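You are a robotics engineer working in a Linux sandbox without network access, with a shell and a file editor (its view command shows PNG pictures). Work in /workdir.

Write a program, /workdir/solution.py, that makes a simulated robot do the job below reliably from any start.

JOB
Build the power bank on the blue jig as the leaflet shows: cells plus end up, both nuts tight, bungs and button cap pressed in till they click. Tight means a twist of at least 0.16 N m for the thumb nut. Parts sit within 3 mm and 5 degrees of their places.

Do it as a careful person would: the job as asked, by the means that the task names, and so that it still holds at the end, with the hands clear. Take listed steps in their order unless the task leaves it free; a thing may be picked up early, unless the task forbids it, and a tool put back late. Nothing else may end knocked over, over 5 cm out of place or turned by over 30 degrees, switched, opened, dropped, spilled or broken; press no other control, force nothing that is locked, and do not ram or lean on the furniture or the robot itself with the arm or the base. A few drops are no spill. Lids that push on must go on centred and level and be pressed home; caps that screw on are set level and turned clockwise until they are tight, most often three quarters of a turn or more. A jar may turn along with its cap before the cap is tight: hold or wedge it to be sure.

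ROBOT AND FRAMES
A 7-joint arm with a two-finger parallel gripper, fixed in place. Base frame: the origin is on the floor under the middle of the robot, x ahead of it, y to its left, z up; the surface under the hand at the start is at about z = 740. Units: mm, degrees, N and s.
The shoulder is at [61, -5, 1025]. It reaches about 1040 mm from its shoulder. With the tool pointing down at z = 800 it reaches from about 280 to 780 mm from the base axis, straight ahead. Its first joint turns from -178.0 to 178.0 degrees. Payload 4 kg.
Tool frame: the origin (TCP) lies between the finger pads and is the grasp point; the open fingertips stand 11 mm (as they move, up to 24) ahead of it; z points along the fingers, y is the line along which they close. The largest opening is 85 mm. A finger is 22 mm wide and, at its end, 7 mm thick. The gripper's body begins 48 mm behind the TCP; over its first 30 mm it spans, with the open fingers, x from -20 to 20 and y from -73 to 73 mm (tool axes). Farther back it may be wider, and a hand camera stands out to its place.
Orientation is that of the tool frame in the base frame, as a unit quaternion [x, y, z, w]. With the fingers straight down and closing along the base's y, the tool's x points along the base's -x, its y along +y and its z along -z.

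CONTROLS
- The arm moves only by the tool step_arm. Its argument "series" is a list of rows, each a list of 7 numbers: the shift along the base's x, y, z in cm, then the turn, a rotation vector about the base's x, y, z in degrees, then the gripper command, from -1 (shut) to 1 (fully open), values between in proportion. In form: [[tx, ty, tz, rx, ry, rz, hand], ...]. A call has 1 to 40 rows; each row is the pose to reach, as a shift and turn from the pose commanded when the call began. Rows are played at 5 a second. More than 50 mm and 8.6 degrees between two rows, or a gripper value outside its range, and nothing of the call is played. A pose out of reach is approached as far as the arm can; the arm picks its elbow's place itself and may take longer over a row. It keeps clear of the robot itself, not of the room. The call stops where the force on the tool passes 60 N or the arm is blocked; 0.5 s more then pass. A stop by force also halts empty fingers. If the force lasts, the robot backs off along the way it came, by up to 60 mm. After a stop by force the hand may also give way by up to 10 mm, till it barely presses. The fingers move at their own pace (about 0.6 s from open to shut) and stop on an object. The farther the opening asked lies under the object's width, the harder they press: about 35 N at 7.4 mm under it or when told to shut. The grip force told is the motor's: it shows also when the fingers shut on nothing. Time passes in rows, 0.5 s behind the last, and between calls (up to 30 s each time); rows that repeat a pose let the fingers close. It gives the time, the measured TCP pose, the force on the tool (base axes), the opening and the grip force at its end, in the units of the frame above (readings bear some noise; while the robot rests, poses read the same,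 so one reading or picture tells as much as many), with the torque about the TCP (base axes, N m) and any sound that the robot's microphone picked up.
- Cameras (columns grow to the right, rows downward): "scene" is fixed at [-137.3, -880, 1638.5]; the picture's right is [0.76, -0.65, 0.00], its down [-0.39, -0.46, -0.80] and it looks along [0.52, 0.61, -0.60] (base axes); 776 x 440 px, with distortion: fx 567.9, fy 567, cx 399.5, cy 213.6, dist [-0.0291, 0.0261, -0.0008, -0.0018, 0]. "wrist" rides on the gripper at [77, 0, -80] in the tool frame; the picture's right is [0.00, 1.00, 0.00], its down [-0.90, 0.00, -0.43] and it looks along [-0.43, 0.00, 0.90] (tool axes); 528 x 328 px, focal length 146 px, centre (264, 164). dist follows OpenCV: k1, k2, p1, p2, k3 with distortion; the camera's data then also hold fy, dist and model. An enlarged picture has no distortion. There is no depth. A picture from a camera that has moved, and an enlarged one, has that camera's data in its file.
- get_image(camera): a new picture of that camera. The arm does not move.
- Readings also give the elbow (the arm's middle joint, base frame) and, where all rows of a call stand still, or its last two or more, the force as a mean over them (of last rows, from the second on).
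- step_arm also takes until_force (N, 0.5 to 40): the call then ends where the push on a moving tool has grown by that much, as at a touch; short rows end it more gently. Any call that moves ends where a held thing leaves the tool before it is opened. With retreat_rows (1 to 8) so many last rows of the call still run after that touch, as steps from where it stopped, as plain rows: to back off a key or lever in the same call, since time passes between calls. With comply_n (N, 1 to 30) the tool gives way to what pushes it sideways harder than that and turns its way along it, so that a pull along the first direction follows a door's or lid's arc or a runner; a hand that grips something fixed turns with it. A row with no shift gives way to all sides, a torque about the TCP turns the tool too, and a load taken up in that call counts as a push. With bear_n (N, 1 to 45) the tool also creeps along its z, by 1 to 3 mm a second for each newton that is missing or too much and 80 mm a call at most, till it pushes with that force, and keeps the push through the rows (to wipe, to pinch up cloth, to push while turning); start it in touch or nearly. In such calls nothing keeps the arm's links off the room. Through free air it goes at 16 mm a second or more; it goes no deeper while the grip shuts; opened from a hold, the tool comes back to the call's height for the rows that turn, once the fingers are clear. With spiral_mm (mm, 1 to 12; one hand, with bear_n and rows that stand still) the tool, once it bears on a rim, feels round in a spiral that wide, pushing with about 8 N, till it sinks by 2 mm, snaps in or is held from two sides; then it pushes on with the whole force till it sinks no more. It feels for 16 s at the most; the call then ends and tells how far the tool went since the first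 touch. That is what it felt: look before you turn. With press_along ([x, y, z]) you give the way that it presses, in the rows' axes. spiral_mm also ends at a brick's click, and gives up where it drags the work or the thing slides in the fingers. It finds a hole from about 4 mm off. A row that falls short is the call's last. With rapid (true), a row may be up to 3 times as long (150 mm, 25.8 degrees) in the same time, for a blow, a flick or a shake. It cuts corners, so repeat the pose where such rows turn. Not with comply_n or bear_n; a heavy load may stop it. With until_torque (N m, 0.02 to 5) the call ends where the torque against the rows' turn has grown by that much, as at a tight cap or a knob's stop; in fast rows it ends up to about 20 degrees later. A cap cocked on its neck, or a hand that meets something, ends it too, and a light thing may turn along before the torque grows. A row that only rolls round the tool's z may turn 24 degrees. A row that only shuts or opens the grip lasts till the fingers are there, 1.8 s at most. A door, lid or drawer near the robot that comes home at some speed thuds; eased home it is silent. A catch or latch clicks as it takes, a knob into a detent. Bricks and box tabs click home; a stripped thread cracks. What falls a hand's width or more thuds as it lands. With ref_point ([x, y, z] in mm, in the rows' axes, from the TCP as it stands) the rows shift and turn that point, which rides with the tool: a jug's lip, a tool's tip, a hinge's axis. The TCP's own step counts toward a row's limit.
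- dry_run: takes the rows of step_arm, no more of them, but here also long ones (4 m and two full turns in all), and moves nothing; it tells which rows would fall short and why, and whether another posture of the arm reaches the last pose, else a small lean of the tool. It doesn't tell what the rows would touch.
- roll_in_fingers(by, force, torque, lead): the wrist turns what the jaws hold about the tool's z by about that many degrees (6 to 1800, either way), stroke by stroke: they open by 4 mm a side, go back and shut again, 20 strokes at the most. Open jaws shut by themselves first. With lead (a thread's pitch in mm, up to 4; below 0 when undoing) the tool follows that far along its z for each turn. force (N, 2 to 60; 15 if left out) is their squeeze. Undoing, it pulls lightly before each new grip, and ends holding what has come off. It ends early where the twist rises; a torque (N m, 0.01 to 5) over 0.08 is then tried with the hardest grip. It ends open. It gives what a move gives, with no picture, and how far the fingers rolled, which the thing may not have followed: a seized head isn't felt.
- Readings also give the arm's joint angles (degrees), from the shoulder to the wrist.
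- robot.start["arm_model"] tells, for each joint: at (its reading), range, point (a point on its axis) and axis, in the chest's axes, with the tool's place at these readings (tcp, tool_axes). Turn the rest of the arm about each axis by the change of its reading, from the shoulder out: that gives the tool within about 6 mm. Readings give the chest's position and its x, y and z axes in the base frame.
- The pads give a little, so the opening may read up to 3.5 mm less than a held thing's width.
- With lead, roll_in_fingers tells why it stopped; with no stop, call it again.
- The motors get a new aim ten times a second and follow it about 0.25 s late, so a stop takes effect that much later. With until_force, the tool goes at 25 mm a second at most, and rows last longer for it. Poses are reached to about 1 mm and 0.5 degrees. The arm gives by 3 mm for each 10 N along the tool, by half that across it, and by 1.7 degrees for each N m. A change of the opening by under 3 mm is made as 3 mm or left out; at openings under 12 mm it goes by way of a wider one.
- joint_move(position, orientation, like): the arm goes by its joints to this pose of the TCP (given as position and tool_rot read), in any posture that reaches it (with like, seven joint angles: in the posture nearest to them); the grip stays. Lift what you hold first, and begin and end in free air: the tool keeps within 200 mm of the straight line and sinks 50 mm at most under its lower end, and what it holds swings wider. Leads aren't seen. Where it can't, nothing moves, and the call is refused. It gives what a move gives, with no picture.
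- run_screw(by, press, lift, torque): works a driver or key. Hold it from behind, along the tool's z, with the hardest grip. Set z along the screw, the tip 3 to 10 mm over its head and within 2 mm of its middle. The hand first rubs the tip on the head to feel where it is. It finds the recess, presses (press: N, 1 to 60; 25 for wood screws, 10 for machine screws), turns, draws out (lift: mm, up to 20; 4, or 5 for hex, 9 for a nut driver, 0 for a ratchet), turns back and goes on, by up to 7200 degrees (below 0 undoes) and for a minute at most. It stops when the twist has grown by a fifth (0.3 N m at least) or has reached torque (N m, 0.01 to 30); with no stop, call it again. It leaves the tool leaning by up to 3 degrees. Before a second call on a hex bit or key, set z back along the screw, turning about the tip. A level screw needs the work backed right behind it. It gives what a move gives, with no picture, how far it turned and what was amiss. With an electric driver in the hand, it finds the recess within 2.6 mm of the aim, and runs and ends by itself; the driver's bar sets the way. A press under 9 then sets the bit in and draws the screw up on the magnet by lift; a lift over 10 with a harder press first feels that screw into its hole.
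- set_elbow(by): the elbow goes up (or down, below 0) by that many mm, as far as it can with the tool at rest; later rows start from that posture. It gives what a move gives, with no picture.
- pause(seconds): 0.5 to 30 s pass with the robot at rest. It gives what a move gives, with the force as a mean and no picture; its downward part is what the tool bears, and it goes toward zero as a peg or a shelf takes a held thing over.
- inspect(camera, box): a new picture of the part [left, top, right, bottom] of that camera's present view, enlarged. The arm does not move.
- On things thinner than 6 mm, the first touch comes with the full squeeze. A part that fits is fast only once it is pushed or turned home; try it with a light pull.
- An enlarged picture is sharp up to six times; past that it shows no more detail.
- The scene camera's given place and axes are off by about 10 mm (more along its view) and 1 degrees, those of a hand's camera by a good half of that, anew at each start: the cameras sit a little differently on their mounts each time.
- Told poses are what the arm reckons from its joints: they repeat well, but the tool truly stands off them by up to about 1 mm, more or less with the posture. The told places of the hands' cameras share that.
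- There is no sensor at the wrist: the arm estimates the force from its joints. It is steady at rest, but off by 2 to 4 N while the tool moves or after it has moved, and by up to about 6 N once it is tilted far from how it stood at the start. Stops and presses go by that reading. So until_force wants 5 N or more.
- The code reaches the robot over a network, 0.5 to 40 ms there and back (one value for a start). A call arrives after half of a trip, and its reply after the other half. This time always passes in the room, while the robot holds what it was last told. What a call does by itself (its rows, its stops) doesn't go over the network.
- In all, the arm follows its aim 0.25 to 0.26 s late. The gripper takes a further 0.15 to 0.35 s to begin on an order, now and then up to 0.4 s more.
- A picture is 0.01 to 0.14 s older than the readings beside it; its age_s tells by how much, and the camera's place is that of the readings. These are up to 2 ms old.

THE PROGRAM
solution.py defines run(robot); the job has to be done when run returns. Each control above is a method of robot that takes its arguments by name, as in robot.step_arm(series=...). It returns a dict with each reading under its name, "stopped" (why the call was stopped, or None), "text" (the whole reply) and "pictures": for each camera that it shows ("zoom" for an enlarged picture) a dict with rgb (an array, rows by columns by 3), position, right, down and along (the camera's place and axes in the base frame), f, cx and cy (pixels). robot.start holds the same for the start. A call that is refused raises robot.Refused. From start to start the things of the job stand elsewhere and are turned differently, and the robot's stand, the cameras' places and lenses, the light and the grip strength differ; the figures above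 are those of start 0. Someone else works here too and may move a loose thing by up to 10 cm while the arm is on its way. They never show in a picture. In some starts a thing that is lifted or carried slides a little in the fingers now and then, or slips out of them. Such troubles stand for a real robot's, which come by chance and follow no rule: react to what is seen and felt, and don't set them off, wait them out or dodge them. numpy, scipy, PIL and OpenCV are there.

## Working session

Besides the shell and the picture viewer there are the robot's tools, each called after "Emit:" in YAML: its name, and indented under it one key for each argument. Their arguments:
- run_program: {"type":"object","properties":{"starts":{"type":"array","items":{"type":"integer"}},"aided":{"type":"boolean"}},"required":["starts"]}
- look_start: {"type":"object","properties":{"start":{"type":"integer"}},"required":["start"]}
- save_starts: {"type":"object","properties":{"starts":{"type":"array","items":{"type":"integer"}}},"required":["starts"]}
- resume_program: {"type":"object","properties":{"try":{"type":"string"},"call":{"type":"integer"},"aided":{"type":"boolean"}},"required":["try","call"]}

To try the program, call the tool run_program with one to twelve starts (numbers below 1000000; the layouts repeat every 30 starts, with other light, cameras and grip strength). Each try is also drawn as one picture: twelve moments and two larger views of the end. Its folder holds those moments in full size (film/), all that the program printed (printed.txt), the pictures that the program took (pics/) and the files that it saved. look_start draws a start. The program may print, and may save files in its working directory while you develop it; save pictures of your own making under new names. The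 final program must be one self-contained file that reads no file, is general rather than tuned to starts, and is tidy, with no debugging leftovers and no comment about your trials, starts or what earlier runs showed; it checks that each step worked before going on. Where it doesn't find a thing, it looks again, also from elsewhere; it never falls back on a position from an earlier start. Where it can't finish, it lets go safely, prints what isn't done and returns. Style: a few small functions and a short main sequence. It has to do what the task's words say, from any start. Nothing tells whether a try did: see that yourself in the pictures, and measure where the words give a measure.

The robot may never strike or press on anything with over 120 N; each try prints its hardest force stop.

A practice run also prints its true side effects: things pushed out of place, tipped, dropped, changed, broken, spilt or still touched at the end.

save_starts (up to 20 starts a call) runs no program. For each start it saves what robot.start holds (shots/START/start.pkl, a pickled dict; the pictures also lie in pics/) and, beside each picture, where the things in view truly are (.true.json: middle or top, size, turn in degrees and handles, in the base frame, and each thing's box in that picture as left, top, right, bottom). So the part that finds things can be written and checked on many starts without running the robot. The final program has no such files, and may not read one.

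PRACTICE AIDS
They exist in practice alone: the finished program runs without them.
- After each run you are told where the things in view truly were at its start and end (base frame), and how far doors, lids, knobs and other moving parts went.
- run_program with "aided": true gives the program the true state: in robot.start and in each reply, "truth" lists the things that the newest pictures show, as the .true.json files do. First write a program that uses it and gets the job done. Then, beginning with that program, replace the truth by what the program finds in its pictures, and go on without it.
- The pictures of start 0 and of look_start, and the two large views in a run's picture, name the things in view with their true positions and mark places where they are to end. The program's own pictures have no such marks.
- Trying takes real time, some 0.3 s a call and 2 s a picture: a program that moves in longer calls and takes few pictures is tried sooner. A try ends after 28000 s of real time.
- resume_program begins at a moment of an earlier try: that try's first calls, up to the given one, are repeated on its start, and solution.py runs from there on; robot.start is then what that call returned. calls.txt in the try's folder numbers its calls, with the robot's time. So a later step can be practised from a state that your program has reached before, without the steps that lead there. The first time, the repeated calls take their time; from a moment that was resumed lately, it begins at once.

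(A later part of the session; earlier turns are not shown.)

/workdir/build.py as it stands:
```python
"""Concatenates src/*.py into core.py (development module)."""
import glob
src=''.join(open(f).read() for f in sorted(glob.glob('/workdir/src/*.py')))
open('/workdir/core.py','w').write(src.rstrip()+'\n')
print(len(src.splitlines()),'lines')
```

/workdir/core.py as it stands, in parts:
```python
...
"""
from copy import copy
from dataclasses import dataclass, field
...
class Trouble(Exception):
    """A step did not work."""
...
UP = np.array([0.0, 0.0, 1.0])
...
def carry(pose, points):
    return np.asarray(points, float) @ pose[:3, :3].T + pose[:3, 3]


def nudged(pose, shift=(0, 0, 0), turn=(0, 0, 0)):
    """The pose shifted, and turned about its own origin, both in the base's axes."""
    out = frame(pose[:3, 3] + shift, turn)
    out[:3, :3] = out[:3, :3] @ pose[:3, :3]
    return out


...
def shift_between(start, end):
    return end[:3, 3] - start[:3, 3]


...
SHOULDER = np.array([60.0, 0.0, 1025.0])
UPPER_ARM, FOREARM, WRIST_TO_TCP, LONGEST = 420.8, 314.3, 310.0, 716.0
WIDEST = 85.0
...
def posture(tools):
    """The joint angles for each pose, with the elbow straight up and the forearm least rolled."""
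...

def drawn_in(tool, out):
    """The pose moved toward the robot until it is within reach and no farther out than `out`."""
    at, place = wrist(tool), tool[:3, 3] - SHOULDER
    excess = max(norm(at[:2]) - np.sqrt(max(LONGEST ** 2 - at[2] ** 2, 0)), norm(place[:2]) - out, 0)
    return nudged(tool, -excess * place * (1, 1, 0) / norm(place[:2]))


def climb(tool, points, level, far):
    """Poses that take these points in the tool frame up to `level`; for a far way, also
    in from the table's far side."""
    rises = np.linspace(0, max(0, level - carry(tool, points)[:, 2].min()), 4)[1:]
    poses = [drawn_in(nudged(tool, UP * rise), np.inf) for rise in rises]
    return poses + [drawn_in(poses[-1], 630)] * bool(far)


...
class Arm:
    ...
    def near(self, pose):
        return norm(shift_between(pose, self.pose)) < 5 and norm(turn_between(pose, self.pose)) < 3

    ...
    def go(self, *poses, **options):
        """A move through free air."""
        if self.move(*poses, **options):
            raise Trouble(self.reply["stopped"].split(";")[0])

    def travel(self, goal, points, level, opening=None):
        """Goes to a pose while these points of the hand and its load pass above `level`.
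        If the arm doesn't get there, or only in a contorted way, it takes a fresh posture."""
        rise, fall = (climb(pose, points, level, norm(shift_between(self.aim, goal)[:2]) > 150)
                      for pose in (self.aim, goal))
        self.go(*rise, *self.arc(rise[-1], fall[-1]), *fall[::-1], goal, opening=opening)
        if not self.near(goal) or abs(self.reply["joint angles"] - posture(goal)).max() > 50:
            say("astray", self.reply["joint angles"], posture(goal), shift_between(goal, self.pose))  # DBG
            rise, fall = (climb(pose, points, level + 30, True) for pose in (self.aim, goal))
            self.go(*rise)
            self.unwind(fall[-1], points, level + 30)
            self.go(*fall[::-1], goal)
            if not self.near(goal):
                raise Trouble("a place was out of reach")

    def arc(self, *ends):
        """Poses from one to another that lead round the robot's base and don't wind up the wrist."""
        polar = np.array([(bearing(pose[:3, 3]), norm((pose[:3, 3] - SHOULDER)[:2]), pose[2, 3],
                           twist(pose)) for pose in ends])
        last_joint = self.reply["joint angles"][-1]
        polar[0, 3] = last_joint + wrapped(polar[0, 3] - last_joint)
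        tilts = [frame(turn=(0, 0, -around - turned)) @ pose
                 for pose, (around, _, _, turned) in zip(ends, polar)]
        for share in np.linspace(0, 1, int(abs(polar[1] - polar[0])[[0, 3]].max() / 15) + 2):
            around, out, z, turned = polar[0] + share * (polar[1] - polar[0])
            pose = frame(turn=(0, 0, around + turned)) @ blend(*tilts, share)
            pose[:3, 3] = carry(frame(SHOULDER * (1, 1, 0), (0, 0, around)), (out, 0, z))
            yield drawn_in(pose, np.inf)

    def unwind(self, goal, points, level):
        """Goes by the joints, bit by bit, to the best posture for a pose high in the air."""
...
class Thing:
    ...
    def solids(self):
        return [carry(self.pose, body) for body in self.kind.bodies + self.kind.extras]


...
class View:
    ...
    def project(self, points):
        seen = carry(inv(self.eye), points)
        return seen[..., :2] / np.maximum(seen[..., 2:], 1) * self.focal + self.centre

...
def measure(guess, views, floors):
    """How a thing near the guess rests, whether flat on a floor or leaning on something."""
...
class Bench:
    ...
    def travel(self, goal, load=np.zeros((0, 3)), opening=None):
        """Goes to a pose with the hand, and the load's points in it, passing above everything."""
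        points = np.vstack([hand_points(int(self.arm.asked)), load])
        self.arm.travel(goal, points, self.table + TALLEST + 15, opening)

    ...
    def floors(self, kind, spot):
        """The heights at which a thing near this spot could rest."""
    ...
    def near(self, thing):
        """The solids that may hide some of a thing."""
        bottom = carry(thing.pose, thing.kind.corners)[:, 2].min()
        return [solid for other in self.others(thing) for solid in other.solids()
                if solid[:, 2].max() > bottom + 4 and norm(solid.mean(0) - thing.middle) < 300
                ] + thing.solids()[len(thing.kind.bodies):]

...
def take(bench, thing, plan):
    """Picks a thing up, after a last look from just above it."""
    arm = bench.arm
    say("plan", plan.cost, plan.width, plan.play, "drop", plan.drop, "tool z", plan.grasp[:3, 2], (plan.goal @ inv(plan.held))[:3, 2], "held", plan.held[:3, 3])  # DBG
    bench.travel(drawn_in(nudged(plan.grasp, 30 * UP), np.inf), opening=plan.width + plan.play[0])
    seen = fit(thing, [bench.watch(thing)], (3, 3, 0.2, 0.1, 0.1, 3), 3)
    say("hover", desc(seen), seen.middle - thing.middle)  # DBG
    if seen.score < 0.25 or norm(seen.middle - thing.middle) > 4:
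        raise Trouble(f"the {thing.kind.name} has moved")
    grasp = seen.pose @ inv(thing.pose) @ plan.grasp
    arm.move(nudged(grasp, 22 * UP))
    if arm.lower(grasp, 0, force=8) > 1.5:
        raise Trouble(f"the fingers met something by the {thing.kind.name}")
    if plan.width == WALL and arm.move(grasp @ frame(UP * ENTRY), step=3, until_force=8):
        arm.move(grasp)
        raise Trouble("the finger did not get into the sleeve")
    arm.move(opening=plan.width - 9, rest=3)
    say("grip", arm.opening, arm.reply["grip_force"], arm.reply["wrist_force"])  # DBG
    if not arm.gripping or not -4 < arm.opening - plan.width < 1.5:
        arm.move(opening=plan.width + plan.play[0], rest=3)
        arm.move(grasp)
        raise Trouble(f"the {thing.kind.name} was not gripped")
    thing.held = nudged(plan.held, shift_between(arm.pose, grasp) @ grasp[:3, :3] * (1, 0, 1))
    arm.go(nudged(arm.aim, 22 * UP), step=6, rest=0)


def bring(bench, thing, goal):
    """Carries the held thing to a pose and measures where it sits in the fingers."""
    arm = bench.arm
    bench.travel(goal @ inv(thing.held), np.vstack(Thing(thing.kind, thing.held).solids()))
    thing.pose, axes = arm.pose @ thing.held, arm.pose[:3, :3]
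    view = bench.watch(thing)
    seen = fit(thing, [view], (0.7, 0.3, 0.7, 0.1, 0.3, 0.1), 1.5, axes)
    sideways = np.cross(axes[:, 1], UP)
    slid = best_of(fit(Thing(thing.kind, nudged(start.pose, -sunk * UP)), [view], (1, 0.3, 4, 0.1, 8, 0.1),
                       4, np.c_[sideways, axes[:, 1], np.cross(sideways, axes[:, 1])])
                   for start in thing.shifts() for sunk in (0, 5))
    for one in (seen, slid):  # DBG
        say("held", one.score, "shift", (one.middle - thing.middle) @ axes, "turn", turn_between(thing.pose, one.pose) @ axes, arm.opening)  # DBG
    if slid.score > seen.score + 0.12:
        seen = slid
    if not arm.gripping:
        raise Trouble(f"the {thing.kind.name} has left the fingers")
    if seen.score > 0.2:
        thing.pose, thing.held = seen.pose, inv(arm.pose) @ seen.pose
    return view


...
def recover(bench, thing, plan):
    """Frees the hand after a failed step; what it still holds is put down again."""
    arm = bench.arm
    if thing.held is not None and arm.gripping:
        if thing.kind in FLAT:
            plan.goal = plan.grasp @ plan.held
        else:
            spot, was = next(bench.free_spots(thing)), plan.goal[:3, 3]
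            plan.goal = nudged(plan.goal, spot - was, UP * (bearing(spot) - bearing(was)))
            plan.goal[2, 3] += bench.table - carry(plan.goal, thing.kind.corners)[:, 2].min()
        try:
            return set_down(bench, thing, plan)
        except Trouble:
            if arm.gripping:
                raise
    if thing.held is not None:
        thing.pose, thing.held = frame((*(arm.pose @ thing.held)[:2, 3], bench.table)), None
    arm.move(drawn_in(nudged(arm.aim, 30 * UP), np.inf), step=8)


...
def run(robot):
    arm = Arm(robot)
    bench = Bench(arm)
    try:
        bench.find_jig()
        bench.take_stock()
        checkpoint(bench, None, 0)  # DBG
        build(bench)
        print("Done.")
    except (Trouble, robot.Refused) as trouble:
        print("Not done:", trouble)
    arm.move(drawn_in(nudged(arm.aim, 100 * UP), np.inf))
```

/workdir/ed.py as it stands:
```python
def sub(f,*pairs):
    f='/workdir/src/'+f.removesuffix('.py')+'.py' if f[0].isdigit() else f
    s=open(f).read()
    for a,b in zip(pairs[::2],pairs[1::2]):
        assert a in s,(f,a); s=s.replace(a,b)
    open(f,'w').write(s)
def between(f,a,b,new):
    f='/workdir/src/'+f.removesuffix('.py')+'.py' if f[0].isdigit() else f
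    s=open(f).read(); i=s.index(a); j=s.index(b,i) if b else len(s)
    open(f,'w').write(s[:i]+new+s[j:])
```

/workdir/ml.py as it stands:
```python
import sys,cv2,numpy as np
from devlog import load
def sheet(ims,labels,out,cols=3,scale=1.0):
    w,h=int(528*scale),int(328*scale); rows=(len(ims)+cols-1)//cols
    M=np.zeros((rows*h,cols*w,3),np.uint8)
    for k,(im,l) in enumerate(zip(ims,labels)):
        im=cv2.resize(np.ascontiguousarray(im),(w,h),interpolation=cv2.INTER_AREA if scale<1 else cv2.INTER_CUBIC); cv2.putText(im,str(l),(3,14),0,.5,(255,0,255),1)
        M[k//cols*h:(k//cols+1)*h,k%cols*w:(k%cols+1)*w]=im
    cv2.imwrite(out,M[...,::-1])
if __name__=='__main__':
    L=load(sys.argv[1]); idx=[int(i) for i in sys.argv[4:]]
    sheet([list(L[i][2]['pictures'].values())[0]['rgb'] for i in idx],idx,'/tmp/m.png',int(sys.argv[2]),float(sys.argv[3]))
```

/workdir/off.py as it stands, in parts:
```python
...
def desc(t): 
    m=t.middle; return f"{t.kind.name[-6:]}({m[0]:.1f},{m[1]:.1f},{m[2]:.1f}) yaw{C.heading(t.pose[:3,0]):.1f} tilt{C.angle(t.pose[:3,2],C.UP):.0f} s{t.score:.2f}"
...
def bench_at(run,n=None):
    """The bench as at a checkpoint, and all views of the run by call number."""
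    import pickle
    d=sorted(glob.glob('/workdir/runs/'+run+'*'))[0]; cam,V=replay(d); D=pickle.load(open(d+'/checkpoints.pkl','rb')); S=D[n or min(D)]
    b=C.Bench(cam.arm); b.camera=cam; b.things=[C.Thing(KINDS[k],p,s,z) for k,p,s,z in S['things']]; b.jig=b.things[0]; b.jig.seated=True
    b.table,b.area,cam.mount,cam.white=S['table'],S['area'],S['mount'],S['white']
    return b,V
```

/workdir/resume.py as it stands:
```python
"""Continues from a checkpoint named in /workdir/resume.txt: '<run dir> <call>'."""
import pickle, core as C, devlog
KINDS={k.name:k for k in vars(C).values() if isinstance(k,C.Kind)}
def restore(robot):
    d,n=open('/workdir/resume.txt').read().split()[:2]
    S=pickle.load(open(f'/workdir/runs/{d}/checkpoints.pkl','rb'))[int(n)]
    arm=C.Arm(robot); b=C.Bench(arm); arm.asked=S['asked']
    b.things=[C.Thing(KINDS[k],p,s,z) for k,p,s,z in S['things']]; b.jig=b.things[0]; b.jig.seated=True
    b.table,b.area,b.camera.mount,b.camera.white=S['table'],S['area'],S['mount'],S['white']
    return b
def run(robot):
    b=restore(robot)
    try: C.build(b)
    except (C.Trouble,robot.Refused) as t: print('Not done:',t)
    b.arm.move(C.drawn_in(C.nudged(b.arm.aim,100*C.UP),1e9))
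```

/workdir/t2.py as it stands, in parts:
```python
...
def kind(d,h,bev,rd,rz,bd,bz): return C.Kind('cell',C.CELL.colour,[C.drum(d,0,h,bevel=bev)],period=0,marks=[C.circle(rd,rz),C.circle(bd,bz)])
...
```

```bash
cd /workdir && cat off.py t_tumble.py t_plan.py t_meas.py; ls runs/023_start7 | head -50; cat runs/023_start7/trace.txt | cut -c1-200
```

```text
"""Offline helpers: rebuild views from a logged run."""
import glob,types,numpy as np,cv2
from devlog import load
from ml import sheet
import core as C
def replay(d):
    L=load(d); robot=types.SimpleNamespace(start=L[0][2]); arm=C.Arm(robot); cam=C.Camera(arm); out={}
    for i,(n,kw,r) in enumerate(L):
        if 'position' in r: arm.note(r)
        if 'zoom' in r['pictures'] and kw.get('camera')=='wrist': out[i]=C.View(cam,r['pictures']['zoom']); out[i].i=i; out[i].raw=r['pictures']['zoom']['rgb']
    return cam,out
def survey(s):
    cam,v=replay(glob.glob(f'/workdir/runs/01[12]_start{s}')[0]); v=list(v.values()); return cam,v[:15],v[15:]
X,Y=np.mgrid[1000:150:-1,780:-700:-1]
def ortho(views,z=745):
    P=np.dstack([X,Y,np.full(X.shape,z)]); best=np.full(X.shape,9.); out=np.zeros(X.shape+(3,),np.uint8)
    for v in views:
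        p=v.project(P).astype(np.float32); d=(abs(p-(264,164))/(264,164)).max(2); m=(d<best)&(d<1); best[m]=d[m]
        out[m]=cv2.remap(v.raw,p[...,0],p[...,1],cv2.INTER_LINEAR)[m]
    return out
def draw(v,things,crop=None):
    im=v.raw.copy()
    for t in things:
        if (C.carry(C.inv(v.eye),t.middle)[2]<20): continue
        P,n,rim=v.outline(t.kind,t.pose,90); P=C.carry(t.pose,P)
        for p in v.project(P[v.shows(P)]): cv2.circle(im,tuple((p*16).astype(int)),6,(255,0,255),-1,cv2.LINE_AA,4)
    if crop:
        c=v.project(things[0].middle); im=cv2.getRectSubPix(im,(crop,crop*328//528),tuple(map(float,c)))
    return im
def desc(t): 
    m=t.middle; return f"{t.kind.name[-6:]}({m[0]:.1f},{m[1]:.1f},{m[2]:.1f}) yaw{C.heading(t.pose[:3,0]):.1f} tilt{C.angle(t.pose[:3,2],C.UP):.0f} s{t.score:.2f}"
def calibrated(s):
    cam,vs,cs=survey(s)
    cam.white=np.median(np.vstack([v.rgb[::8,::8].reshape(-1,3) for v in vs]),0).astype(np.float32)
    p=next(C.spots(C.JIG,vs,np.array([(400,-300),(700,400)]),750,[])); jig=C.search(C.JIG,[v for v in vs if v.shows(p[None],-30)[0]],p,40,[740])
    near=[v for v in vs if v.shows(jig.middle[None],-30)[0]]
    jig=C.calibrate(cam,jig,cs+near)
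    return cam,vs,cs,jig
def bench_of(s):
    cam,vs,cs,jig=calibrated(s); b=C.Bench(cam.arm); b.camera=cam; jig.pose[2,3]=740; b.jig=jig; b.things=[jig]; b.area=jig.middle[:2]+C.TABLE
    return b,vs
KINDS={k.name:k for k in vars(C).values() if isinstance(k,C.Kind)}
def known(s):
    import pickle
    b,vs=bench_of(s); b.things=[C.Thing(KINDS[n],p,sc) for n,p,sc in pickle.load(open(f'/tmp/things{s}.pkl','rb'))]; b.jig=b.things[0]; return b,vs
def bench_at(run,n=None):
    """The bench as at a checkpoint, and all views of the run by call number."""
    import pickle
    d=sorted(glob.glob('/workdir/runs/'+run+'*'))[0]; cam,V=replay(d); D=pickle.load(open(d+'/checkpoints.pkl','rb')); S=D[n or min(D)]
    b=C.Bench(cam.arm); b.camera=cam; b.things=[C.Thing(KINDS[k],p,s,z) for k,p,s,z in S['things']]; b.jig=b.things[0]; b.jig.seated=True
    b.table,b.area,cam.mount,cam.white=S['table'],S['area'],S['mount'],S['white']
    return b,V
from t_plan import *
def one(s):
    cv2.setNumThreads(1); b=benches(s); o=f'{s}:'; rng=np.random.default_rng(s)
    for kind,turn in ((C.CRADLE,(97,0,0)),(C.SLEEVE,(90,0,0)),(C.BAR,(180,0,0)),(C.BAR,(90,0,0)),(C.LID,(180,0,0))):
        t=next(t for t in b.things if t.kind is kind); was=t.pose; spot=list(b.free_spots(t))[rng.integers(3)]
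        t.pose=C.frame(spot,C.UP*rng.uniform(0,360))@kind.resting(turn); t0=time.time(); m=C.plan_move(b,t)
        o+=f'\n  {kind.name[-6:]}{turn[0]} {t.middle[:2].round()} {m and pd(m)} tilt{m and C.angle(m.goal[:3,2],C.UP):.0f} {time.time()-t0:.0f}s' if m else f'\n  {kind.name}{turn[0]} NONE {t.middle[:2].round()} {time.time()-t0:.0f}s'; t.pose=was
    return o
if __name__=='__main__':
    from multiprocessing import Pool
    for o in Pool(2).imap(one,[int(a) for a in sys.argv[1:]]): print(o,flush=True)
from ds import *
import time
C.say=lambda *a:None
def benches(s):
    if s in S:
        b=bench_at(f'020_start{s}')[0]; b.things=[C.Thing(KINDS[n],p,sc) for n,p,sc in pickle.load(open(f'/tmp/stock{s}.pkl','rb'))]; return b
    if s in (1,2,4,5): return bench_at(f'019_start{s}')[0]
    b=C.Bench(C.Arm(types.SimpleNamespace(start=pickle.load(open(f'shots/{s}/start.pkl','rb')))))
    b.things=[C.Thing(KINDS[n],p,sc) for n,p,sc in pickle.load(open(f'/tmp/things{s}.pkl','rb'))]; b.jig=b.things[0]; b.area=b.jig.middle[:2]+C.TABLE; return b
def pd(p): return f"c{p.cost:.1f} w{p.width:.0f} {p.play} d{p.drop:.1f} z{p.grasp[:3,2].round(1)}>{(p.goal@C.inv(p.held))[:3,2].round(1)} h{p.held[:3,3].round(0)}"
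def one(s):
    cv2.setNumThreads(1); b=benches(s); base=b.jig.pose@C.frame((0,0,12)); o=f'{s}:'; T=time.time(); C_=[]
    for t in b.things:
        if t.kind in (C.CELL,C.CAP) and t.pose[2,2]<-.9: t.pose=t.pose@C.frame(t.kind.middle,(180,0,0))@C.frame(-t.kind.middle)
    for seat in C.SEATS:
        for x in seat.places:
            L=[t for t in b.loose(C.SHOULDER) if t.kind is seat.kind]
            if not L: o+=' NONE '+seat.kind.name; continue
            t=L[0]; g=base@C.frame((x,0,seat.level))
            for k in range(3):
                t0=time.time(); p=C.plan_grip(b,t,[g],seat.steepest,seat.drop)
                if p: break
                m=C.plan_move(b,t); o+='' if m and m.cost<(6.5 if t.kind is C.BUNG else 5) and k<2 else f'\n   move{k} {t.kind.name[-5:]}{t.middle[:2].round()} t{C.angle(t.pose[:3,2],C.UP):.0f} {m and pd(m)} {time.time()-t0:.0f}s'
                if not m: break
                t.pose=m.goal
            if p and (p.cost>6 or len(sys.argv)>1): o+=f'\n   {desc(t)} {pd(p)}'
            t.pose=g; t.seated=True
    return o+f' ({time.time()-T:.0f}s)'
if __name__=='__main__':
    from multiprocessing import Pool
    for o in Pool(2).imap(one,[int(a) for a in sys.argv[1:]] or [s for s in range(19) if s!=15]): print(o,flush=True)
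from ds import *
import time,collections
C.say=lambda *a:None
def one(s):
    cv2.setNumThreads(1); b,V,idx=get(s); T=truth(s); out=[]
    for k,t in enumerate(b.things):
        if k in idx and (t.kind.size[0]<30 or len(sys.argv)>1) and t.score>.39:
            t0=time.time(); vs=[V[n].behind(b.near(t)) for n in idx[k]]; fl=b.floors(t.kind,t.middle)
            m=C.measure(t,vs,fl); dt=time.time()-t0
            alt=[]
            if t.kind.size[0]<30:
                orig=t.kind.rests
                for r in list(orig()):
                    t.kind.rests=lambda leaning=False:[r]
                    a=C.search(t.kind,vs,t.middle,8,fl,2)
                    if abs(a.pose[2,2]-m.pose[2,2])>.5 or abs(a.pose[2,0])-abs(m.pose[2,0])>.5 and t.kind.period: alt.append(a.score)
                del t.kind.rests
            g=min(T,key=lambda g:norm((g['centre']-m.middle)[:2])); e=(m.middle-g['centre'])[:2]
            low=C.carry(m.pose,t.kind.corners)[:,2].min()-b.table
            out.append((t.kind.name,s,m.score,max(alt+[0]),norm(e) if norm(e)<10 else np.nan,low,C.angle(m.pose[:3,2],C.UP),dt,t.score,k))
    return out
if __name__=='__main__':
    from multiprocessing import Pool
    R=sum(Pool(2).map(one,S,1),[]); pickle.dump(R,open('/tmp/meas.pkl','wb'))
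    for name in dict.fromkeys(r[0] for r in R):
        A=np.array([r[1:] for r in R if r[0]==name]); low=(A[:,4]+4)%8-4
        print(f'{name:12s} n{len(A)} score min {A[:,1].min():.2f} med {np.median(A[:,1]):.2f} | margin min {(A[:,1]-A[:,2]).min():.2f} med {np.median(A[:,1]-A[:,2]):.2f} | err max {np.nanmax(np.r_[A[:,3],0]):.1f} low {low.mean():.1f}+-{low.std():.1f} max {abs(low).max():.1f} t{A[:,6].max():.1f}s | tilted',[(int(a[0]),int(a[8]),round(a[5]),float(round(a[1],2))) for a in A if a[5]>3 and (name!='bung' or abs((a[5]+45)%90-45)>3)])
calls.txt
checkpoints.pkl
film
film.png
log.pkl
pics
printed.txt
solution.py
trace.txt
v0020_1.jpg
v0020_2.jpg
v0056_1.jpg
v0056_2.jpg
v0056_3.jpg
v0058_1.jpg
v0065_1.jpg
v0065_2.jpg
v0065_3.jpg
v0065_4.jpg
v0065_5.jpg
v0065_6.jpg
v0065_7.jpg
v0078_1.jpg
v0078_2.jpg
v0078_3.jpg
v0090_1.jpg
v0090_2.jpg
v0090_3.jpg
v0097_1.jpg
v0097_2.jpg
v0097_3.jpg
v0103_1.jpg
v0103_2.jpg
v0103_3.jpg
v0144_1.jpg
v0144_2.jpg
v0144_3.jpg
v0151_1.jpg
v0151_2.jpg
v0151_3.jpg
v0157_1.jpg
v0157_2.jpg
v0157_3.jpg
v0167_1.jpg
v0167_2.jpg
v0167_3.jpg
v0204_1.jpg
v0204_2.jpg
v0204_3.jpg
v0210_1.jpg
[18] lower [4, 0, -4, -8] end [0.41, 0.1, -1.08] True [0.1, 0.1, 2.3] [-0.1, 0.13, 0.16] 0.0
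[20] jig jig(545.9,104.4,744.9 y89.9 t0.0 s0.70) 0.7 [-0.73, -0.0, -1.03] [1.39, -3.17, 3.13] [-0.15, -0.27, -0.26]
[50] stock jig(545.9,104.4,744.9 y89.9 t0.0 s0.70) leaflet(832.6,-62.4,766.6 y88.4 t1.8 s0.61) tray(512.5,-196.0,744.9 y-76.6 t0.5 s0.61) rack(536.1,354.7,749.7 y89.9 t0.5 s0.64) sleeve(723.3,411.3,78
[50] checkpoint 50
[50] ===== topple cradle
[56] measure cradle(681.9,269.5,751.7 y11.6 t0.1 s0.83) cradle(681.9,269.5,751.7 y11.6 t0.1 s0.83)
[56] plan 2.88 26 [11, 11] drop 0 tool z [0.17, 0.03, -0.99] [-0.06, -0.16, -0.98] held [-10.17, -0.0, 38.31]
[58] hover cradle(682.0,269.3,751.6 y11.5 t0.1 s0.78) [0.09, -0.12, -0.05]
[60] lower [0] end [0.44, -0.21, -0.1] False [-0.2, -0.7, 1.9] [0.0, 0.15, 0.3] 37.2
[61] grip 26.0 26.1 [-0.3, 0.5, 1.5]
[65] held 0.81 shift [-0.2, -0.03, 0.1] turn [0.01, -0.06, -0.04] 26.0
[65] held 0.82 shift [-0.35, -0.04, 0.28] turn [0.01, -0.26, -0.04] 26.0
[68] ===== right cradle
[69] astray [-121.4, 30.6, -50.4, 111.3, 28.4, 42.2, 5.6] [-85.58, 21.3, -0.0, 112.61, -9.11, 38.15, 41.07] [0.18, 0.85, -0.27]
[78] measure cradle(366.4,-362.0,754.6 y-110.5 t97.0 s0.11) cradle(367.7,-361.3,755.7 y-109.7 t99.7 s0.12)
[84] around cradle(376.9,-371.6,756.2 y-122.2 t96.4 s0.37)
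[90] measure cradle(376.6,-372.2,757.8 y-122.2 t95.8 s0.31) cradle(376.5,-372.2,757.9 y-122.2 t95.4 s0.31)
[90] around cradle(359.2,-400.3,755.7 y-122.2 t96.5 s0.22)
[97] measure cradle(375.9,-372.2,756.5 y-122.3 t90.1 s0.27) cradle(376.9,-372.2,756.7 y-122.2 t94.7 s0.35)
[97] around cradle(473.8,-192.0,767.0 y41.8 t0.0 s0.15)
[103] measure cradle(486.7,-177.0,765.7 y103.4 t0.0 s0.15) cradle(486.7,-177.1,765.7 y103.5 t0.2 s0.14)
[104] astray [-130.2, 28.2, -74.4, 103.1, 16.0, 61.7, 52.9] [-78.41, 11.03, -0.0, 104.95, -16.69, 61.98, 86.03] [-0.58, -0.66, -0.02]
[137] stock jig(545.9,104.4,744.9 y89.9 t0.0 s0.70) leaflet(834.3,-62.0,767.1 y88.4 t2.1 s0.59) tray(512.2,-196.6,743.7 y-76.3 t0.4 s0.51) rack(535.1,354.9,751.3 y89.9 t0.2 s0.46) sleeve(723.6,410.9,7
[144] measure cradle(558.7,-113.4,752.9 y-76.5 t97.5 s0.27) cradle(561.4,-112.1,747.5 y-76.4 t96.1 s0.28)
[151] measure cradle(376.8,-372.1,756.9 y-122.3 t95.6 s0.31) cradle(377.1,-372.0,756.1 y-122.3 t94.4 s0.33)
[157] measure cradle(574.7,-187.0,759.8 y103.5 t0.1 s0.17) cradle(574.6,-186.8,759.9 y103.7 t1.5 s0.17)
[160] astray [-46.8, 13.5, -52.3, 124.8, 21.7, 33.6, -21.5] [-1.54, 7.5, -0.0, 126.16, 0.0, 31.34, -0.0] [-0.02, 0.05, -0.08]
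[167] measure cradle(546.7,-9.0,758.3 y90.2 t0.0 s0.15) cradle(546.8,-8.8,758.2 y90.1 t0.7 s0.15)
[197] stock jig(545.9,104.4,744.9 y89.9 t0.0 s0.70) leaflet(832.3,-63.3,766.6 y88.4 t1.8 s0.63) tray(512.4,-196.1,744.9 y-76.5 t0.2 s0.61) rack(536.1,354.2,749.6 y89.8 t0.3 s0.58) sleeve(723.6,411.5,7
[204] measure cradle(376.8,-372.1,756.8 y-122.3 t95.6 s0.32) cradle(377.2,-371.9,756.0 y-122.2 t94.6 s0.33)
[210] measure cradle(552.4,-117.9,764.5 y-76.5 t97.0 s0.28) cradle(553.4,-117.7,764.5 y-76.6 t101.7 s0.31)
[216] measure cradle(542.4,-20.7,748.8 y100.5 t0.1 s0.17) cradle(542.7,-20.3,748.8 y100.5 t3.0 s0.16)
[247] stock jig(545.9,104.4,744.9 y89.9 t0.0 s0.70) leaflet(832.6,-57.8,766.5 y88.4 t1.7 s0.52) tray(512.3,-196.1,744.8 y-76.6 t0.4 s0.60) rack(536.3,354.1,749.8 y89.8 t0.4 s0.62) sleeve(723.4,411.4,7
[254] measure cradle(377.1,-372.0,756.9 y-122.3 t95.6 s0.32) cradle(377.3,-371.9,756.4 y-122.2 t94.4 s0.34)
[254] located cradle(377.1,-372.0,756.9 y-122.3 t95.6 s0.32)
[254] plan 7.63 5 [11, 11] drop 0 tool z [0.65, -0.41, -0.64] [-0.03, 0.71, -0.71] held [-45.03, 69.0, 66.53]
[256] astray [-130.6, 84.7, -72.4, 139.0, -31.8, -43.3, -68.0] [-85.65, 48.66, -0.0, 140.31, 48.2, -56.25, -171.31] [0.09, -0.35, -0.1]
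[263] hover cradle(376.4,-369.6,756.9 y-120.0 t95.6 s0.14) [-0.67, 2.38, -0.0]
[263] TROUBLE the cradle has moved
[267] astray [-40.4, 33.1, 61.4, 109.8, -45.8, 54.8, 74.2] [-81.8, 22.98, -0.0, 108.3, -8.2, 40.53, 38.1] [-0.02, 0.14, 0.21]
[276] measure cradle(376.8,-372.0,756.7 y-122.3 t95.6 s0.31) cradle(377.1,-371.8,755.9 y-122.2 t94.5 s0.32)
[282] around cradle(379.1,-367.8,756.4 y-122.4 t96.2 s0.36)
[288] measure cradle(377.0,-372.1,757.4 y-122.3 t95.7 s0.31) cradle(377.1,-372.0,757.2 y-122.2 t94.9 s0.32)
[288] around cradle(361.9,-395.0,756.4 y-122.3 t96.4 s0.26)
[295] measure cradle(375.6,-374.1,756.8 y-122.4 t95.7 s0.28) cradle(377.1,-371.8,756.2 y-122.2 t94.2 s0.35)
[296] astray [-125.8, 21.6, -63.1, 103.8, 6.4, 59.6, 62.4] [-78.41, 11.03, -0.0, 104.95, -16.69, 61.98, 86.03] [0.02, 0.24, -0.02]
[329] stock jig(545.9,104.4,744.9 y89.9 t0.0 s0.70) leaflet(834.4,-61.8,767.1 y88.4 t2.1 s0.59) tray(512.2,-196.3,743.9 y-76.3 t0.5 s0.49) rack(535.3,354.9,751.6 y89.8 t0.3 s0.44) sleeve(724.1,411.8,7
[336] measure cradle(557.1,-118.2,756.4 y103.5 t97.3 s0.28) cradle(558.2,-116.7,753.8 y103.5 t102.6 s0.35)
[343] measure cradle(377.4,-372.0,756.2 y-122.1 t96.2 s0.30) cradle(376.9,-372.4,756.3 y-122.6 t95.3 s0.34)
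[349] measure cradle(577.0,-196.5,758.9 y103.3 t0.0 s0.15) cradle(577.9,-197.0,756.9 y102.5 t3.7 s0.13)
[362] astray [-21.4, 20.4, -50.2, 93.3, 8.5, 86.9, -30.1] [15.22, 13.56, 0.0, 94.51, -3.9, 86.44, -14.48] [0.41, -0.26, -0.25]
[383] stock jig(545.9,104.4,744.9 y89.9 t0.0 s0.70) leaflet(832.2,-63.0,766.6 y88.4 t1.9 s0.64) tray(512.4,-195.9,744.7 y-76.5 t0.3 s0.59) rack(536.1,354.1,749.6 y89.8 t0.4 s0.58) sleeve(723.7,411.4,7
[390] measure cradle(376.5,-372.1,757.1 y-122.3 t95.6 s0.31) cradle(376.9,-371.9,756.3 y-122.2 t94.6 s0.33)
[396] measure cradle(552.4,-117.8,764.9 y-76.5 t97.0 s0.28) cradle(553.2,-117.6,765.0 y-76.5 t101.1 s0.31)
[402] measure cradle(541.9,-20.5,750.5 y100.0 t0.0 s0.15) cradle(542.3,-20.5,750.6 y99.9 t2.7 s0.14)
[409] measure cradle(610.4,-204.7,757.7 y103.0 t0.0 s0.14) cradle(610.6,-205.2,757.7 y104.0 t2.1 s0.14)
[440] stock jig(545.9,104.4,744.9 y89.9 t0.0 s0.70) leaflet(832.6,-57.8,766.6 y88.3 t1.9 s0.53) tray(512.4,-195.8,745.0 y-76.5 t0.4 s0.58) rack(536.3,354.7,750.1 y89.9 t0.4 s0.63) sleeve(723.5,411.4,7
[447] measure cradle(380.9,-365.7,756.9 y-122.4 t95.8 s0.31) cradle(381.0,-365.5,756.7 y-122.5 t94.8 s0.32)
[447] located cradle(380.9,-365.7,756.9 y-122.4 t95.8 s0.31)
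[447] plan 7.53 5 [11, 11] drop 0 tool z [0.6, -0.39, -0.7] [0.35, 0.68, -0.64] held [-51.45, 69.0, 63.2]
[449] astray [-86.0, 44.7, -5.6, 139.9, -136.7, 45.8, 8.8] [-81.73, 44.48, -0.0, 140.18, 45.8, -48.93, -174.85] [-0.62, -0.55, -0.33]
[457] hover cradle(371.9,-364.2,756.8 y-123.9 t95.8 s0.23) [-9.02, 1.46, -0.12]
[457] TROUBLE the cradle has moved
[461] astray [-44.6, 29.4, 52.1, 110.0, -39.6, 50.1, 68.3] [-81.15, 22.77, -0.0, 108.65, -8.26, 40.4, 38.33] [-0.75, -0.64, -0.64]
[470] measure cradle(380.7,-365.7,756.9 y-122.3 t95.7 s0.31) cradle(381.2,-365.4,756.0 y-122.3 t94.5 s0.33)
[476] around cradle(379.3,-367.3,756.1 y-122.3 t96.2 s0.36)
[482] measure cradle(376.8,-372.1,757.3 y-122.3 t95.7 s0.31) cradle(376.8,-372.0,757.2 y-122.2 t94.9 s0.32)
[482] around cradle(362.5,-393.9,756.1 y-122.3 t96.4 s0.26)
[489] measure cradle(376.8,-372.1,756.7 y-122.2 t95.8 s0.32) cradle(377.0,-371.9,756.3 y-122.1 t94.5 s0.34)
[490] astray [-125.6, 21.8, -62.9, 103.6, 6.4, 59.8, 62.3] [-78.41, 11.03, -0.0, 104.95, -16.69, 61.98, 86.03] [0.22, -0.36, 0.18]
[523] stock jig(545.9,104.4,744.9 y89.9 t0.0 s0.70) leaflet(834.2,-62.1,767.1 y88.4 t2.1 s0.59) tray(512.2,-196.8,743.6 y-76.4 t0.4 s0.51) rack(535.5,355.1,751.3 y89.9 t0.2 s0.42) sleeve(723.6,411.1,7
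[530] measure cradle(557.4,-118.1,756.1 y103.4 t97.6 s0.28) cradle(558.2,-117.1,754.3 y103.5 t102.3 s0.34)
[537] measure cradle(377.0,-371.3,754.8 y-122.2 t90.0 s0.25) cradle(377.9,-371.8,754.6 y-121.8 t94.3 s0.29)
[543] measure cradle(568.6,-185.0,761.4 y-76.6 t97.0 s0.16) cradle(568.5,-182.2,761.2 y-76.6 t99.5 s0.17)
[556] astray [-21.4, 20.3, -50.3, 93.4, 8.4, 86.9, -30.1] [15.22, 13.56, 0.0, 94.51, -3.9, 86.44, -14.48] [-0.59, 0.14, -0.25]
[577] stock jig(545.9,104.4,744.9 y89.9 t0.0 s0.70) leaflet(832.3,-63.1,766.5 y88.4 t1.9 s0.63) tray(512.7,-195.9,744.8 y-76.5 t0.3 s0.58) rack(536.1,353.9,749.7 y89.8 t0.3 s0.57) sleeve(723.9,411.1,7
[584] measure cradle(376.6,-372.1,757.0 y-122.2 t95.7 s0.31) cradle(377.0,-372.0,756.1 y-122.2 t94.5 s0.33)
[590] measure cradle(558.8,-117.1,753.2 y103.6 t97.0 s0.27) cradle(559.2,-117.1,752.8 y103.6 t95.3 s0.27)
[596] measure cradle(537.0,-21.1,766.6 y101.1 t0.0 s0.14) cradle(536.8,-21.2,766.4 y101.8 t5.5 s0.15)
[603] measure cradle(607.0,-199.9,751.1 y103.8 t0.1 s0.16) cradle(607.1,-199.8,751.5 y103.3 t2.2 s0.16)
[634] stock jig(545.9,104.4,744.9 y89.9 t0.0 s0.70) leaflet(832.4,-62.5,766.6 y88.4 t1.9 s0.61) tray(512.4,-195.7,744.7 y-76.6 t0.4 s0.57) rack(536.2,354.1,749.6 y89.9 t0.3 s0.62) sleeve(723.4,411.5,7
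[641] measure cradle(377.0,-371.9,757.0 y-122.3 t95.6 s0.32) cradle(377.3,-371.8,756.4 y-122.2 t94.5 s0.33)
[641] located cradle(377.0,-371.9,757.0 y-122.3 t95.6 s0.32)
[641] plan 7.64 5 [11, 11] drop 0 tool z [0.65, -0.41, -0.63] [-0.03, 0.71, -0.71] held [-45.03, 69.0, 66.53]
[643] astray [-93.4, 49.6, -9.9, 140.1, -135.7, 50.8, 15.5] [-85.68, 48.71, -0.0, 140.38, 48.14, -56.4, -171.17] [-0.49, 0.39, -0.58]
[651] hover cradle(376.9,-371.5,757.0 y-122.2 t95.6 s0.11) [-0.05, 0.38, -0.0]
[651] TROUBLE the cradle has moved
[655] astray [-40.1, 33.1, 61.6, 109.9, -45.8, 54.7, 74.0] [-81.82, 22.95, -0.0, 108.32, -8.2, 40.54, 38.11] [-0.21, 0.22, 0.3]
[664] measure cradle(377.0,-372.0,756.9 y-122.3 t95.7 s0.31) cradle(377.3,-371.8,756.2 y-122.2 t94.6 s0.32)
[670] around cradle(376.7,-371.5,756.7 y-122.1 t96.4 s0.38)
[676] measure cradle(376.8,-372.2,756.8 y-122.3 t95.5 s0.32) cradle(377.1,-372.0,756.3 y-122.2 t94.6 s0.34)
[676] around cradle(358.0,-401.5,756.4 y-122.1 t96.5 s0.23)
[683] measure cradle(377.1,-371.6,755.1 y-122.2 t90.3 s0.32) cradle(377.3,-372.0,756.0 y-122.2 t94.1 s0.39)
[684] astray [-125.7, 21.3, -62.6, 103.7, 6.1, 59.7, 62.8] [-78.41, 11.03, -0.0, 104.95, -16.69, 61.98, 86.03] [-0.68, 0.04, 0.58]
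[717] stock jig(545.9,104.4,744.9 y89.9 t0.0 s0.70) leaflet(834.2,-61.9,767.1 y88.4 t2.1 s0.58) tray(512.1,-196.5,743.9 y-76.3 t0.5 s0.50) rack(535.3,354.9,751.4 y89.8 t0.3 s0.47) sleeve(723.8,410.9,7
[724] measure cradle(559.1,-117.0,753.5 y103.5 t97.1 s0.25) cradle(558.1,-116.7,754.6 y103.5 t102.4 s0.34)
[731] measure cradle(381.1,-367.2,755.2 y-122.2 t96.7 s0.26) cradle(380.1,-367.6,755.8 y-122.2 t94.7 s0.29)
[732] astray [-16.8, 62.4, -44.9, 50.9, 39.4, 53.7, 0.6] [-1.58, 55.6, -0.0, 52.18, -10.67, 48.96, 24.66] [0.15, -0.33, 0.34]
[741] measure cradle(880.3,249.9,751.3 y-1.6 t0.0 s0.13) cradle(880.0,249.9,751.3 y-0.7 t4.7 s0.13)
[772] stock jig(545.9,104.4,744.9 y89.9 t0.0 s0.70) leaflet(832.4,-63.4,766.5 y88.4 t1.7 s0.62) tray(512.4,-195.9,744.8 y-76.5 t0.3 s0.59) rack(536.2,354.0,749.7 y89.8 t0.4 s0.59) sleeve(723.8,411.5,7
[779] measure cradle(376.5,-372.1,757.2 y-122.2 t95.7 s0.32) cradle(376.6,-372.0,757.1 y-122.0 t95.3 s0.33)
[785] measure cradle(559.7,-117.5,752.8 y103.5 t90.0 s0.25) cradle(559.0,-117.6,752.8 y103.8 t99.1 s0.26)
[791] measure cradle(541.8,-20.5,750.9 y100.0 t0.3 s0.16) cradle(542.3,-20.1,751.2 y100.2 t3.8 s0.15)
[822] stock jig(545.9,104.4,744.9 y89.9 t0.0 s0.70) leaflet(832.3,-62.4,766.6 y88.4 t1.9 s0.61) tray(512.6,-196.0,745.0 y-76.6 t0.5 s0.59) rack(536.3,354.2,749.7 y89.8 t0.4 s0.62) sleeve(723.3,411.4,7
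[829] measure cradle(379.8,-368.9,755.9 y57.9 t89.6 s0.38) cradle(379.0,-369.6,757.7 y57.7 t85.5 s0.46)
[829] located cradle(379.0,-369.6,757.7 y57.7 t85.5 s0.46)
[829] plan 5.25 5 [11, 11] drop 0 tool z [-0.37, 0.22, -0.9] [0.4, 0.77, -0.5] held [-91.59, 69.0, 67.99]
[831] hover cradle(382.8,-369.9,757.6 y57.6 t85.5 s0.39) [3.76, -0.24, -0.06]
[833] lower [0] end [-0.32, 0.18, -0.06] False [-0.2, -0.4, 2.2] [-0.04, -0.08, 0.29] 16.0
[834] grip 4.8 29.4 [1.1, -1.2, 0.1]
[839] held 0.14 shift [0.01, -0.0, 0.02] turn [0.0, -0.0, -0.0] 4.8
[839] held 0.16 shift [-4.28, 6.02, 2.52] turn [0.0, -0.18, -0.0] 4.8
[841] lower [1, -6] end [0.74, 0.95, 5.27] True [0.2, -0.4, 3.8] [-0.25, 0.27, 0.66] 4.8
[844] ===== topple sleeve
[851] measure sleeve(723.4,411.7,784.4 y74.0 t0.1 s0.66) sleeve(723.4,411.7,784.4 y74.0 t0.2 s0.65)
[851] plan 3.06 32 [11, 11] drop 0 tool z [0.14, 0.48, -0.87] [-0.31, 0.39, -0.87] held [45.5, -0.0, 85.53]
[854] hover sleeve(723.2,411.4,784.2 y74.1 t0.1 s0.69) [-0.23, -0.32, -0.24]
[856] lower [0] end [0.12, -0.31, 0.18] False [-0.2, -1.1, 2.9] [0.11, -0.02, 0.31] 42.8
[857] grip 32.0 26.7 [-0.1, -0.7, 3.2]
[862] held 0.74 shift [-0.09, -0.04, 0.34] turn [0.01, -0.02, -0.04] 32.0
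[862] held 0.74 shift [-0.14, -0.02, 0.41] turn [0.01, -0.04, -0.03] 32.0
[865] ===== right sleeve
[871] measure sleeve(333.8,-375.1,754.4 y130.1 t90.0 s0.26) sleeve(333.8,-375.2,754.6 y130.0 t90.2 s0.26)
[877] around sleeve(316.8,-389.0,755.0 y130.1 t90.0 s0.73)
[881] astray [-102.5, 12.7, -52.5, 127.7, 22.0, 31.2, -21.9] [-56.57, 6.92, -0.0, 128.89, 0.0, 29.19, -0.0] [0.07, 0.09, -0.12]
[888] measure sleeve(317.0,-389.5,755.5 y130.1 t89.9 s0.68) sleeve(317.1,-389.6,755.5 y130.1 t89.9 s0.68)
[888] located sleeve(317.0,-389.5,755.5 y130.1 t89.9 s0.68)
[888] plan 8.58 2.0 [11, 11] drop 0 tool z [0.54, 0.46, -0.71] [0.71, 0.03, -0.71] held [-67.16, -78.0, 103.75]
[891] hover sleeve(317.5,-389.3,755.4 y130.4 t89.9 s0.76) [0.47, 0.28, -0.1]
[893] lower [0] end [-0.09, 0.03, 0.17] False [-0.5, -2.6, 3.2] [0.29, 0.02, 0.56] 13.2
[895] grip 2.4 26.8 [-0.2, -2.2, 2.9]
[900] held 0.29 shift [0.62, 0.04, -0.01] turn [-0.01, -0.04, 0.03] 2.8
[900] held 0.57 shift [-2.89, -0.04, 3.25] turn [-0.06, -1.85, 0.08] 2.8
[902] lower [1, -6] end [-0.17, -0.24, -4.11] False [1.1, -1.1, 4.6] [0.06, 0.21, 0.5] 2.4
[912] measure sleeve(758.3,-359.8,784.2 y91.3 t0.2 s0.73) sleeve(758.3,-359.8,784.2 y91.3 t0.2 s0.73)
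[912] located sleeve(758.3,-359.8,784.2 y91.3 t0.2 s0.73)
[912] ===== flip contact bar
[919] measure bar(431.2,-150.0,760.4 y103.5 t0.2 s0.75) bar(431.2,-150.0,760.3 y103.5 t2.1 s0.74)
[919] plan 1.2 24 [11, 11] drop 0 tool z [0.0, 0.0, -1.0] [-0.0, -0.0, -1.0] held [0.0, -0.0, 25.28]
[921] hover bar(431.1,-150.8,760.2 y103.6 t0.2 s0.80) [-0.13, -0.81, -0.13]
[923] lower [0] end [0.17, -0.06, 0.08] False [0.2, -0.6, 3.1] [0.1, 0.06, 0.22] 34.8
[924] grip 24.0 25.8 [0.4, -0.7, 3.1]
[927] held 0.78 shift [-0.11, -0.08, 0.43] turn [0.0, -0.07, 0.0] 24.0
[927] held 0.79 shift [-0.21, -0.05, 0.82] turn [-0.0, -0.33, 0.01] 24.0
[929] lower [1, -6] end [-0.31, 0.13, 0.29] True [-0.3, 0.1, 1.4] [0.06, 0.2, 0.44] 24.0
[938] measure bar(346.2,-364.6,743.9 y128.0 t0.4 s0.82) bar(346.2,-364.6,743.9 y128.0 t1.2 s0.81)
[938] flip plan True
[938] plan 1.09 24 [11, 11] drop 0 tool z [-0.01, 0.0, -1.0] [-0.0, 0.0, -1.0] held [0.0, 0.0, 16.28]
[940] hover bar(346.4,-364.8,743.8 y128.0 t179.6 s0.74) [0.21, -0.18, -0.1]
[942] lower [0] end [0.38, 0.15, 0.12] False [0.4, -1.2, 1.7] [0.05, 0.12, 0.24] 34.8
[943] grip 24.0 25.5 [0.3, -1.2, 2.5]
[946] held 0.77 shift [0.02, -0.01, 0.31] turn [0.0, -0.03, 0.11] 24.0
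[946] held 0.79 shift [-0.13, 0.01, 0.64] turn [0.0, -0.22, 0.12] 24.0
[948] lower [1, -6] end [0.68, -0.04, 0.27] True [-0.3, -0.9, 1.7] [0.06, -0.03, 0.29] 24.0
[957] measure bar(345.2,-365.3,744.4 y83.1 t0.4 s0.76) bar(345.1,-365.3,744.1 y83.1 t4.4 s0.72)
[957] plan 12.3 24 [11, 11] drop 16.19 tool z [0.09, 0.7, -0.7] [-0.03, -0.87, -0.5] held [-42.67, 0.0, 65.95]
[958] astray [-73.5, 68.4, -21.6, 32.2, -5.9, 117.2, -38.1] [-69.4, 76.81, -0.0, 33.22, -20.72, 110.4, -27.45] [4.87, 6.32, 118.93]
```

```bash
cd /workdir && cp -r src old/src_023 && python - <<'E'
from ed import *
between('20_arm','def drawn_in(','def climb(','''def reachable(tool, out=np.inf):
    """The pose moved toward the robot or away from it, as little as brings it within the arm's
    limits and no farther out than `out`."""
    place, shifts = (tool[:3, 3] - SHOULDER) * (1, 1, 0), np.array(sorted(range(-500, 201, 2), key=abs))
    poses = np.repeat(tool[None], len(shifts), 0)
    poses[:, :3, 3] += shifts[:, None] * place / norm(place)
    elbow, _, bend = abs(posture(poses)[3:6])
    return poses[np.argmax((elbow > 26) & (elbow < 142) & (bend < 112) & (norm(place) + shifts < out))]


''')
sub('20_arm','UPPER_ARM, FOREARM, WRIST_TO_TCP, LONGEST = 420.8, 314.3, 310.0, 716.0','UPPER_ARM, FOREARM, WRIST_TO_TCP = 420.8, 314.3, 310.0',
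 'drawn_in(nudged(tool, UP * rise), np.inf)','reachable(nudged(tool, UP * rise))','drawn_in(poses[-1], 630)','reachable(poses[-1], 630)','drawn_in(pose, np.inf)','reachable(pose)')
between('20_arm','    def travel(','    def arc(','''    def travel(self, goal, points, level, opening=None):
        """Goes to a pose while these points of the hand and its load pass above `level`.
        If the arm doesn't get there, or only in a contorted way, it takes a fresh posture."""
        for last in (False, True):
            rise, fall = (climb(pose, points, level, norm(shift_between(self.aim, goal)[:2]) > 150)
                          for pose in (self.aim, goal))
            self.go(*rise, *self.arc(rise[-1], fall[-1]), *fall[::-1], goal, opening=opening)
            if last or self.near(goal) and abs(self.reply["joint angles"] - posture(goal)).max() < 50:
                return self.near(goal)
            say("astray", self.reply["joint angles"], posture(goal), shift_between(goal, self.pose))  # DBG
            self.go(*climb(self.aim, points, level + 30, True))
            with suppress(self.robot.Refused):
                self.unwind(climb(goal, points, level + 30, True)[-1], points, level + 30)

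''')
sub('00_head','from copy import copy','from contextlib import suppress\nfrom copy import copy')
sub('50_bench','''        """Goes to a pose with the hand, and the load's points in it, passing above everything."""''','''        """Goes to a pose with the hand, and the load's points in it, passing above everything;
        tells whether it got there."""''','        self.arm.travel(goal,','        return self.arm.travel(goal,')
sub('70_work','''    bench.travel(drawn_in(nudged(plan.grasp, 30 * UP), np.inf), opening=plan.width + plan.play[0])
''','''    if not bench.travel(reachable(nudged(plan.grasp, 30 * UP)), opening=plan.width + plan.play[0]):
        raise Trouble(f"the {thing.kind.name} was out of reach")
''','''    bench.travel(goal @ inv(thing.held), np.vstack(Thing(thing.kind, thing.held).solids()))
''','''    if not bench.travel(goal @ inv(thing.held), np.vstack(Thing(thing.kind, thing.held).solids())):
        raise Trouble(f"the place for the {thing.kind.name} was out of reach")
''','drawn_in(nudged(arm.aim, 30 * UP), np.inf)','reachable(nudged(arm.aim, 30 * UP))','drawn_in(nudged(arm.aim, 100 * UP), np.inf)','reachable(nudged(arm.aim, 100 * UP))')
sub('/workdir/resume.py','C.drawn_in(C.nudged(b.arm.aim,100*C.UP),1e9)','C.reachable(C.nudged(b.arm.aim,100*C.UP))')
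E
python build.py; python -c "
import numpy as np
print(np.degrees(np.arccos((716**2-420.8**2-314.3**2)/(2*420.8*314.3))))"
cat vs.py ds.py; cat runs/023_start3/trace.txt | grep -n -A12 'flip board' | cut -c1-200
```

```text
1458 lines
26.46336637700428
"""vs.py run cols scale names... : sheet of annotated views"""
import sys,glob,cv2
from ml import sheet
d=sorted(glob.glob('/workdir/runs/'+sys.argv[1]+'*'))[0]; F=[]
for a in sys.argv[4:]:
    lo,_,hi=a.partition('-'); F+=[f for f in sorted(glob.glob(d+'/v*.jpg')) if int(lo)<=int(f[-10:-6])<=int(hi or lo)]
sheet([cv2.imread(f)[...,::-1] for f in F],[f[-10:-4] for f in F],'/tmp/m.png',int(sys.argv[2]),float(sys.argv[3]))
"""The dataset of run 020 with the new calibration."""
import sys,pickle,json; sys.path.insert(0,'/workdir')
from off import *
from numpy.linalg import norm
np.set_printoptions(precision=2,suppress=True,linewidth=170)
S=(3,6,7,8,9,11,13,14,16,18)
def get(s,new=True):
    b,V=bench_at(f'020_start{s}'); idx=pickle.load(open(f'runs/020_start{s}/idx.pkl','rb'))
    old=b.camera.mount; n=sorted(V); sc=b.jig.score
    if new:
        cam=b.camera; cam.mount=C.MOUNT; vs=[V[k] for k in n[:5]]+[v for v in surveyviews(V,idx) if v.shows(b.jig.middle[None],10)[0]]; v=V[idx['fingers'][0][0]]
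        say=C.show; C.show=lambda *a:None
        jig=C.calibrate(cam,b.jig,vs,8); f=C.align(cam,v); jig=C.calibrate(cam,jig,vs,.01); b.things[0]=b.jig=jig
        b.info=(sc,jig.score,f.score,C.shift_between(v.tool,f.pose),jig.middle)
    return b,V,idx
def surveyviews(V,idx):
    return [V[k] for k in sorted(V) if idx['fingers'][-1][0]<k<min(v[0] for k,v in idx.items() if k!='fingers')]
def truth(s):
    return json.load(open(f'shots/{s}/pics/000_scene.true.json'))['things']
if __name__=='__main__':
    ims=[]
    for s in S:
        b,V,idx=get(s); print(s,*[np.round(x,2) for x in b.info])
        if s in (3,7,13,16):
            for k,t in enumerate(b.things):
                if t.kind in (C.CAP,) or t.kind is C.BUNG and b.things[k+1].kind is C.CAP or t.kind is C.SPACER and k==len(b.things)-1:
                    for n in idx[k]: ims.append(cv2.getRectSubPix(V[n].raw,(190,190),tuple(map(float,V[n].project(t.middle)))))
    sheet(ims,['']*len(ims),'/tmp/m.png',9,0.8)
91:[282] ===== flip board
92-[289] measure board(588.8,-120.7,757.1 y89.9 t0.2 s0.56) board(588.8,-120.7,757.0 y90.0 t2.0 s0.56)
```

```bash
cd /workdir && rm -f /tmp/m.png && cat > /tmp/a.py <<'E'
import sys; sys.path.insert(0,'/workdir')
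from off import *
b,V=bench_at('023_start3'); ks=[k for k in sorted(V) if 282<k<=289]
ims=[cv2.resize(V[k].raw,None,fx=1.5,fy=1.5,interpolation=cv2.INTER_CUBIC) for k in ks]
t=next(t for t in b.things if t.kind is C.BOARD); C.say=lambda *a:None
t=C.measure(t,[V[k] for k in ks],b.floors(t.kind,t.middle)); print(desc(t))
# rectified at top of sockets
X,Y=np.meshgrid(np.linspace(-80,80,792),np.linspace(25,-25,248))
out=[]
for z in (1.8,11.5):
  for k in ks[1:2]:
    p=V[k].project(C.carry(t.pose,np.dstack([X,Y,np.full(X.shape,z)]))).astype(np.float32)
    out.append(cv2.remap(V[k].raw,p[...,0],p[...,1],cv2.INTER_CUBIC))
ims.append(np.vstack(out)[:492])
sheet(ims,['']*4,'/tmp/m.png',2,1)
E
python /tmp/a.py; grep -h -B2 -A12 '"booster board"' shots/3/pics/000_scene.true.json | tr -d ' \n' | cut -c1-600
```

```text
board(588.7,-120.7,757.0) yaw90.0 tilt1 s0.59
{"time_s":0.0,"things":[{"name":"cellcradle","centre":[667.0,333.0,800.0],"size":[158.0,32.0,120.0],"yaw":-91.0,"tilt":0,"foot_top_z":[740.0,860.0],"box":[384,73,425,129]},{"name":"roundcell","centre":[316.0,323.0,772.0],"size":[18.0,18.0,65.0],"yaw":70.0,"tilt":0,"foot_top_z":[740.0,805.0],"box":[263,133,277,159]},{"name":"roundcell","centre":[469.0,432.0,772.0],"size":[18.0,18.0,65.0],"yaw":-148.0,"tilt":0,"foot_top_z":[740.0,805.0],"box":[309,88,319,114]},{"name":"roundcell","centre":[412.0,244.0,772.0],"size":[18.0,18.0,65.0],"yaw":-54.0,"tilt":0,"foot_top_z":[740.0,805.0],"box":[318,139,3
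```

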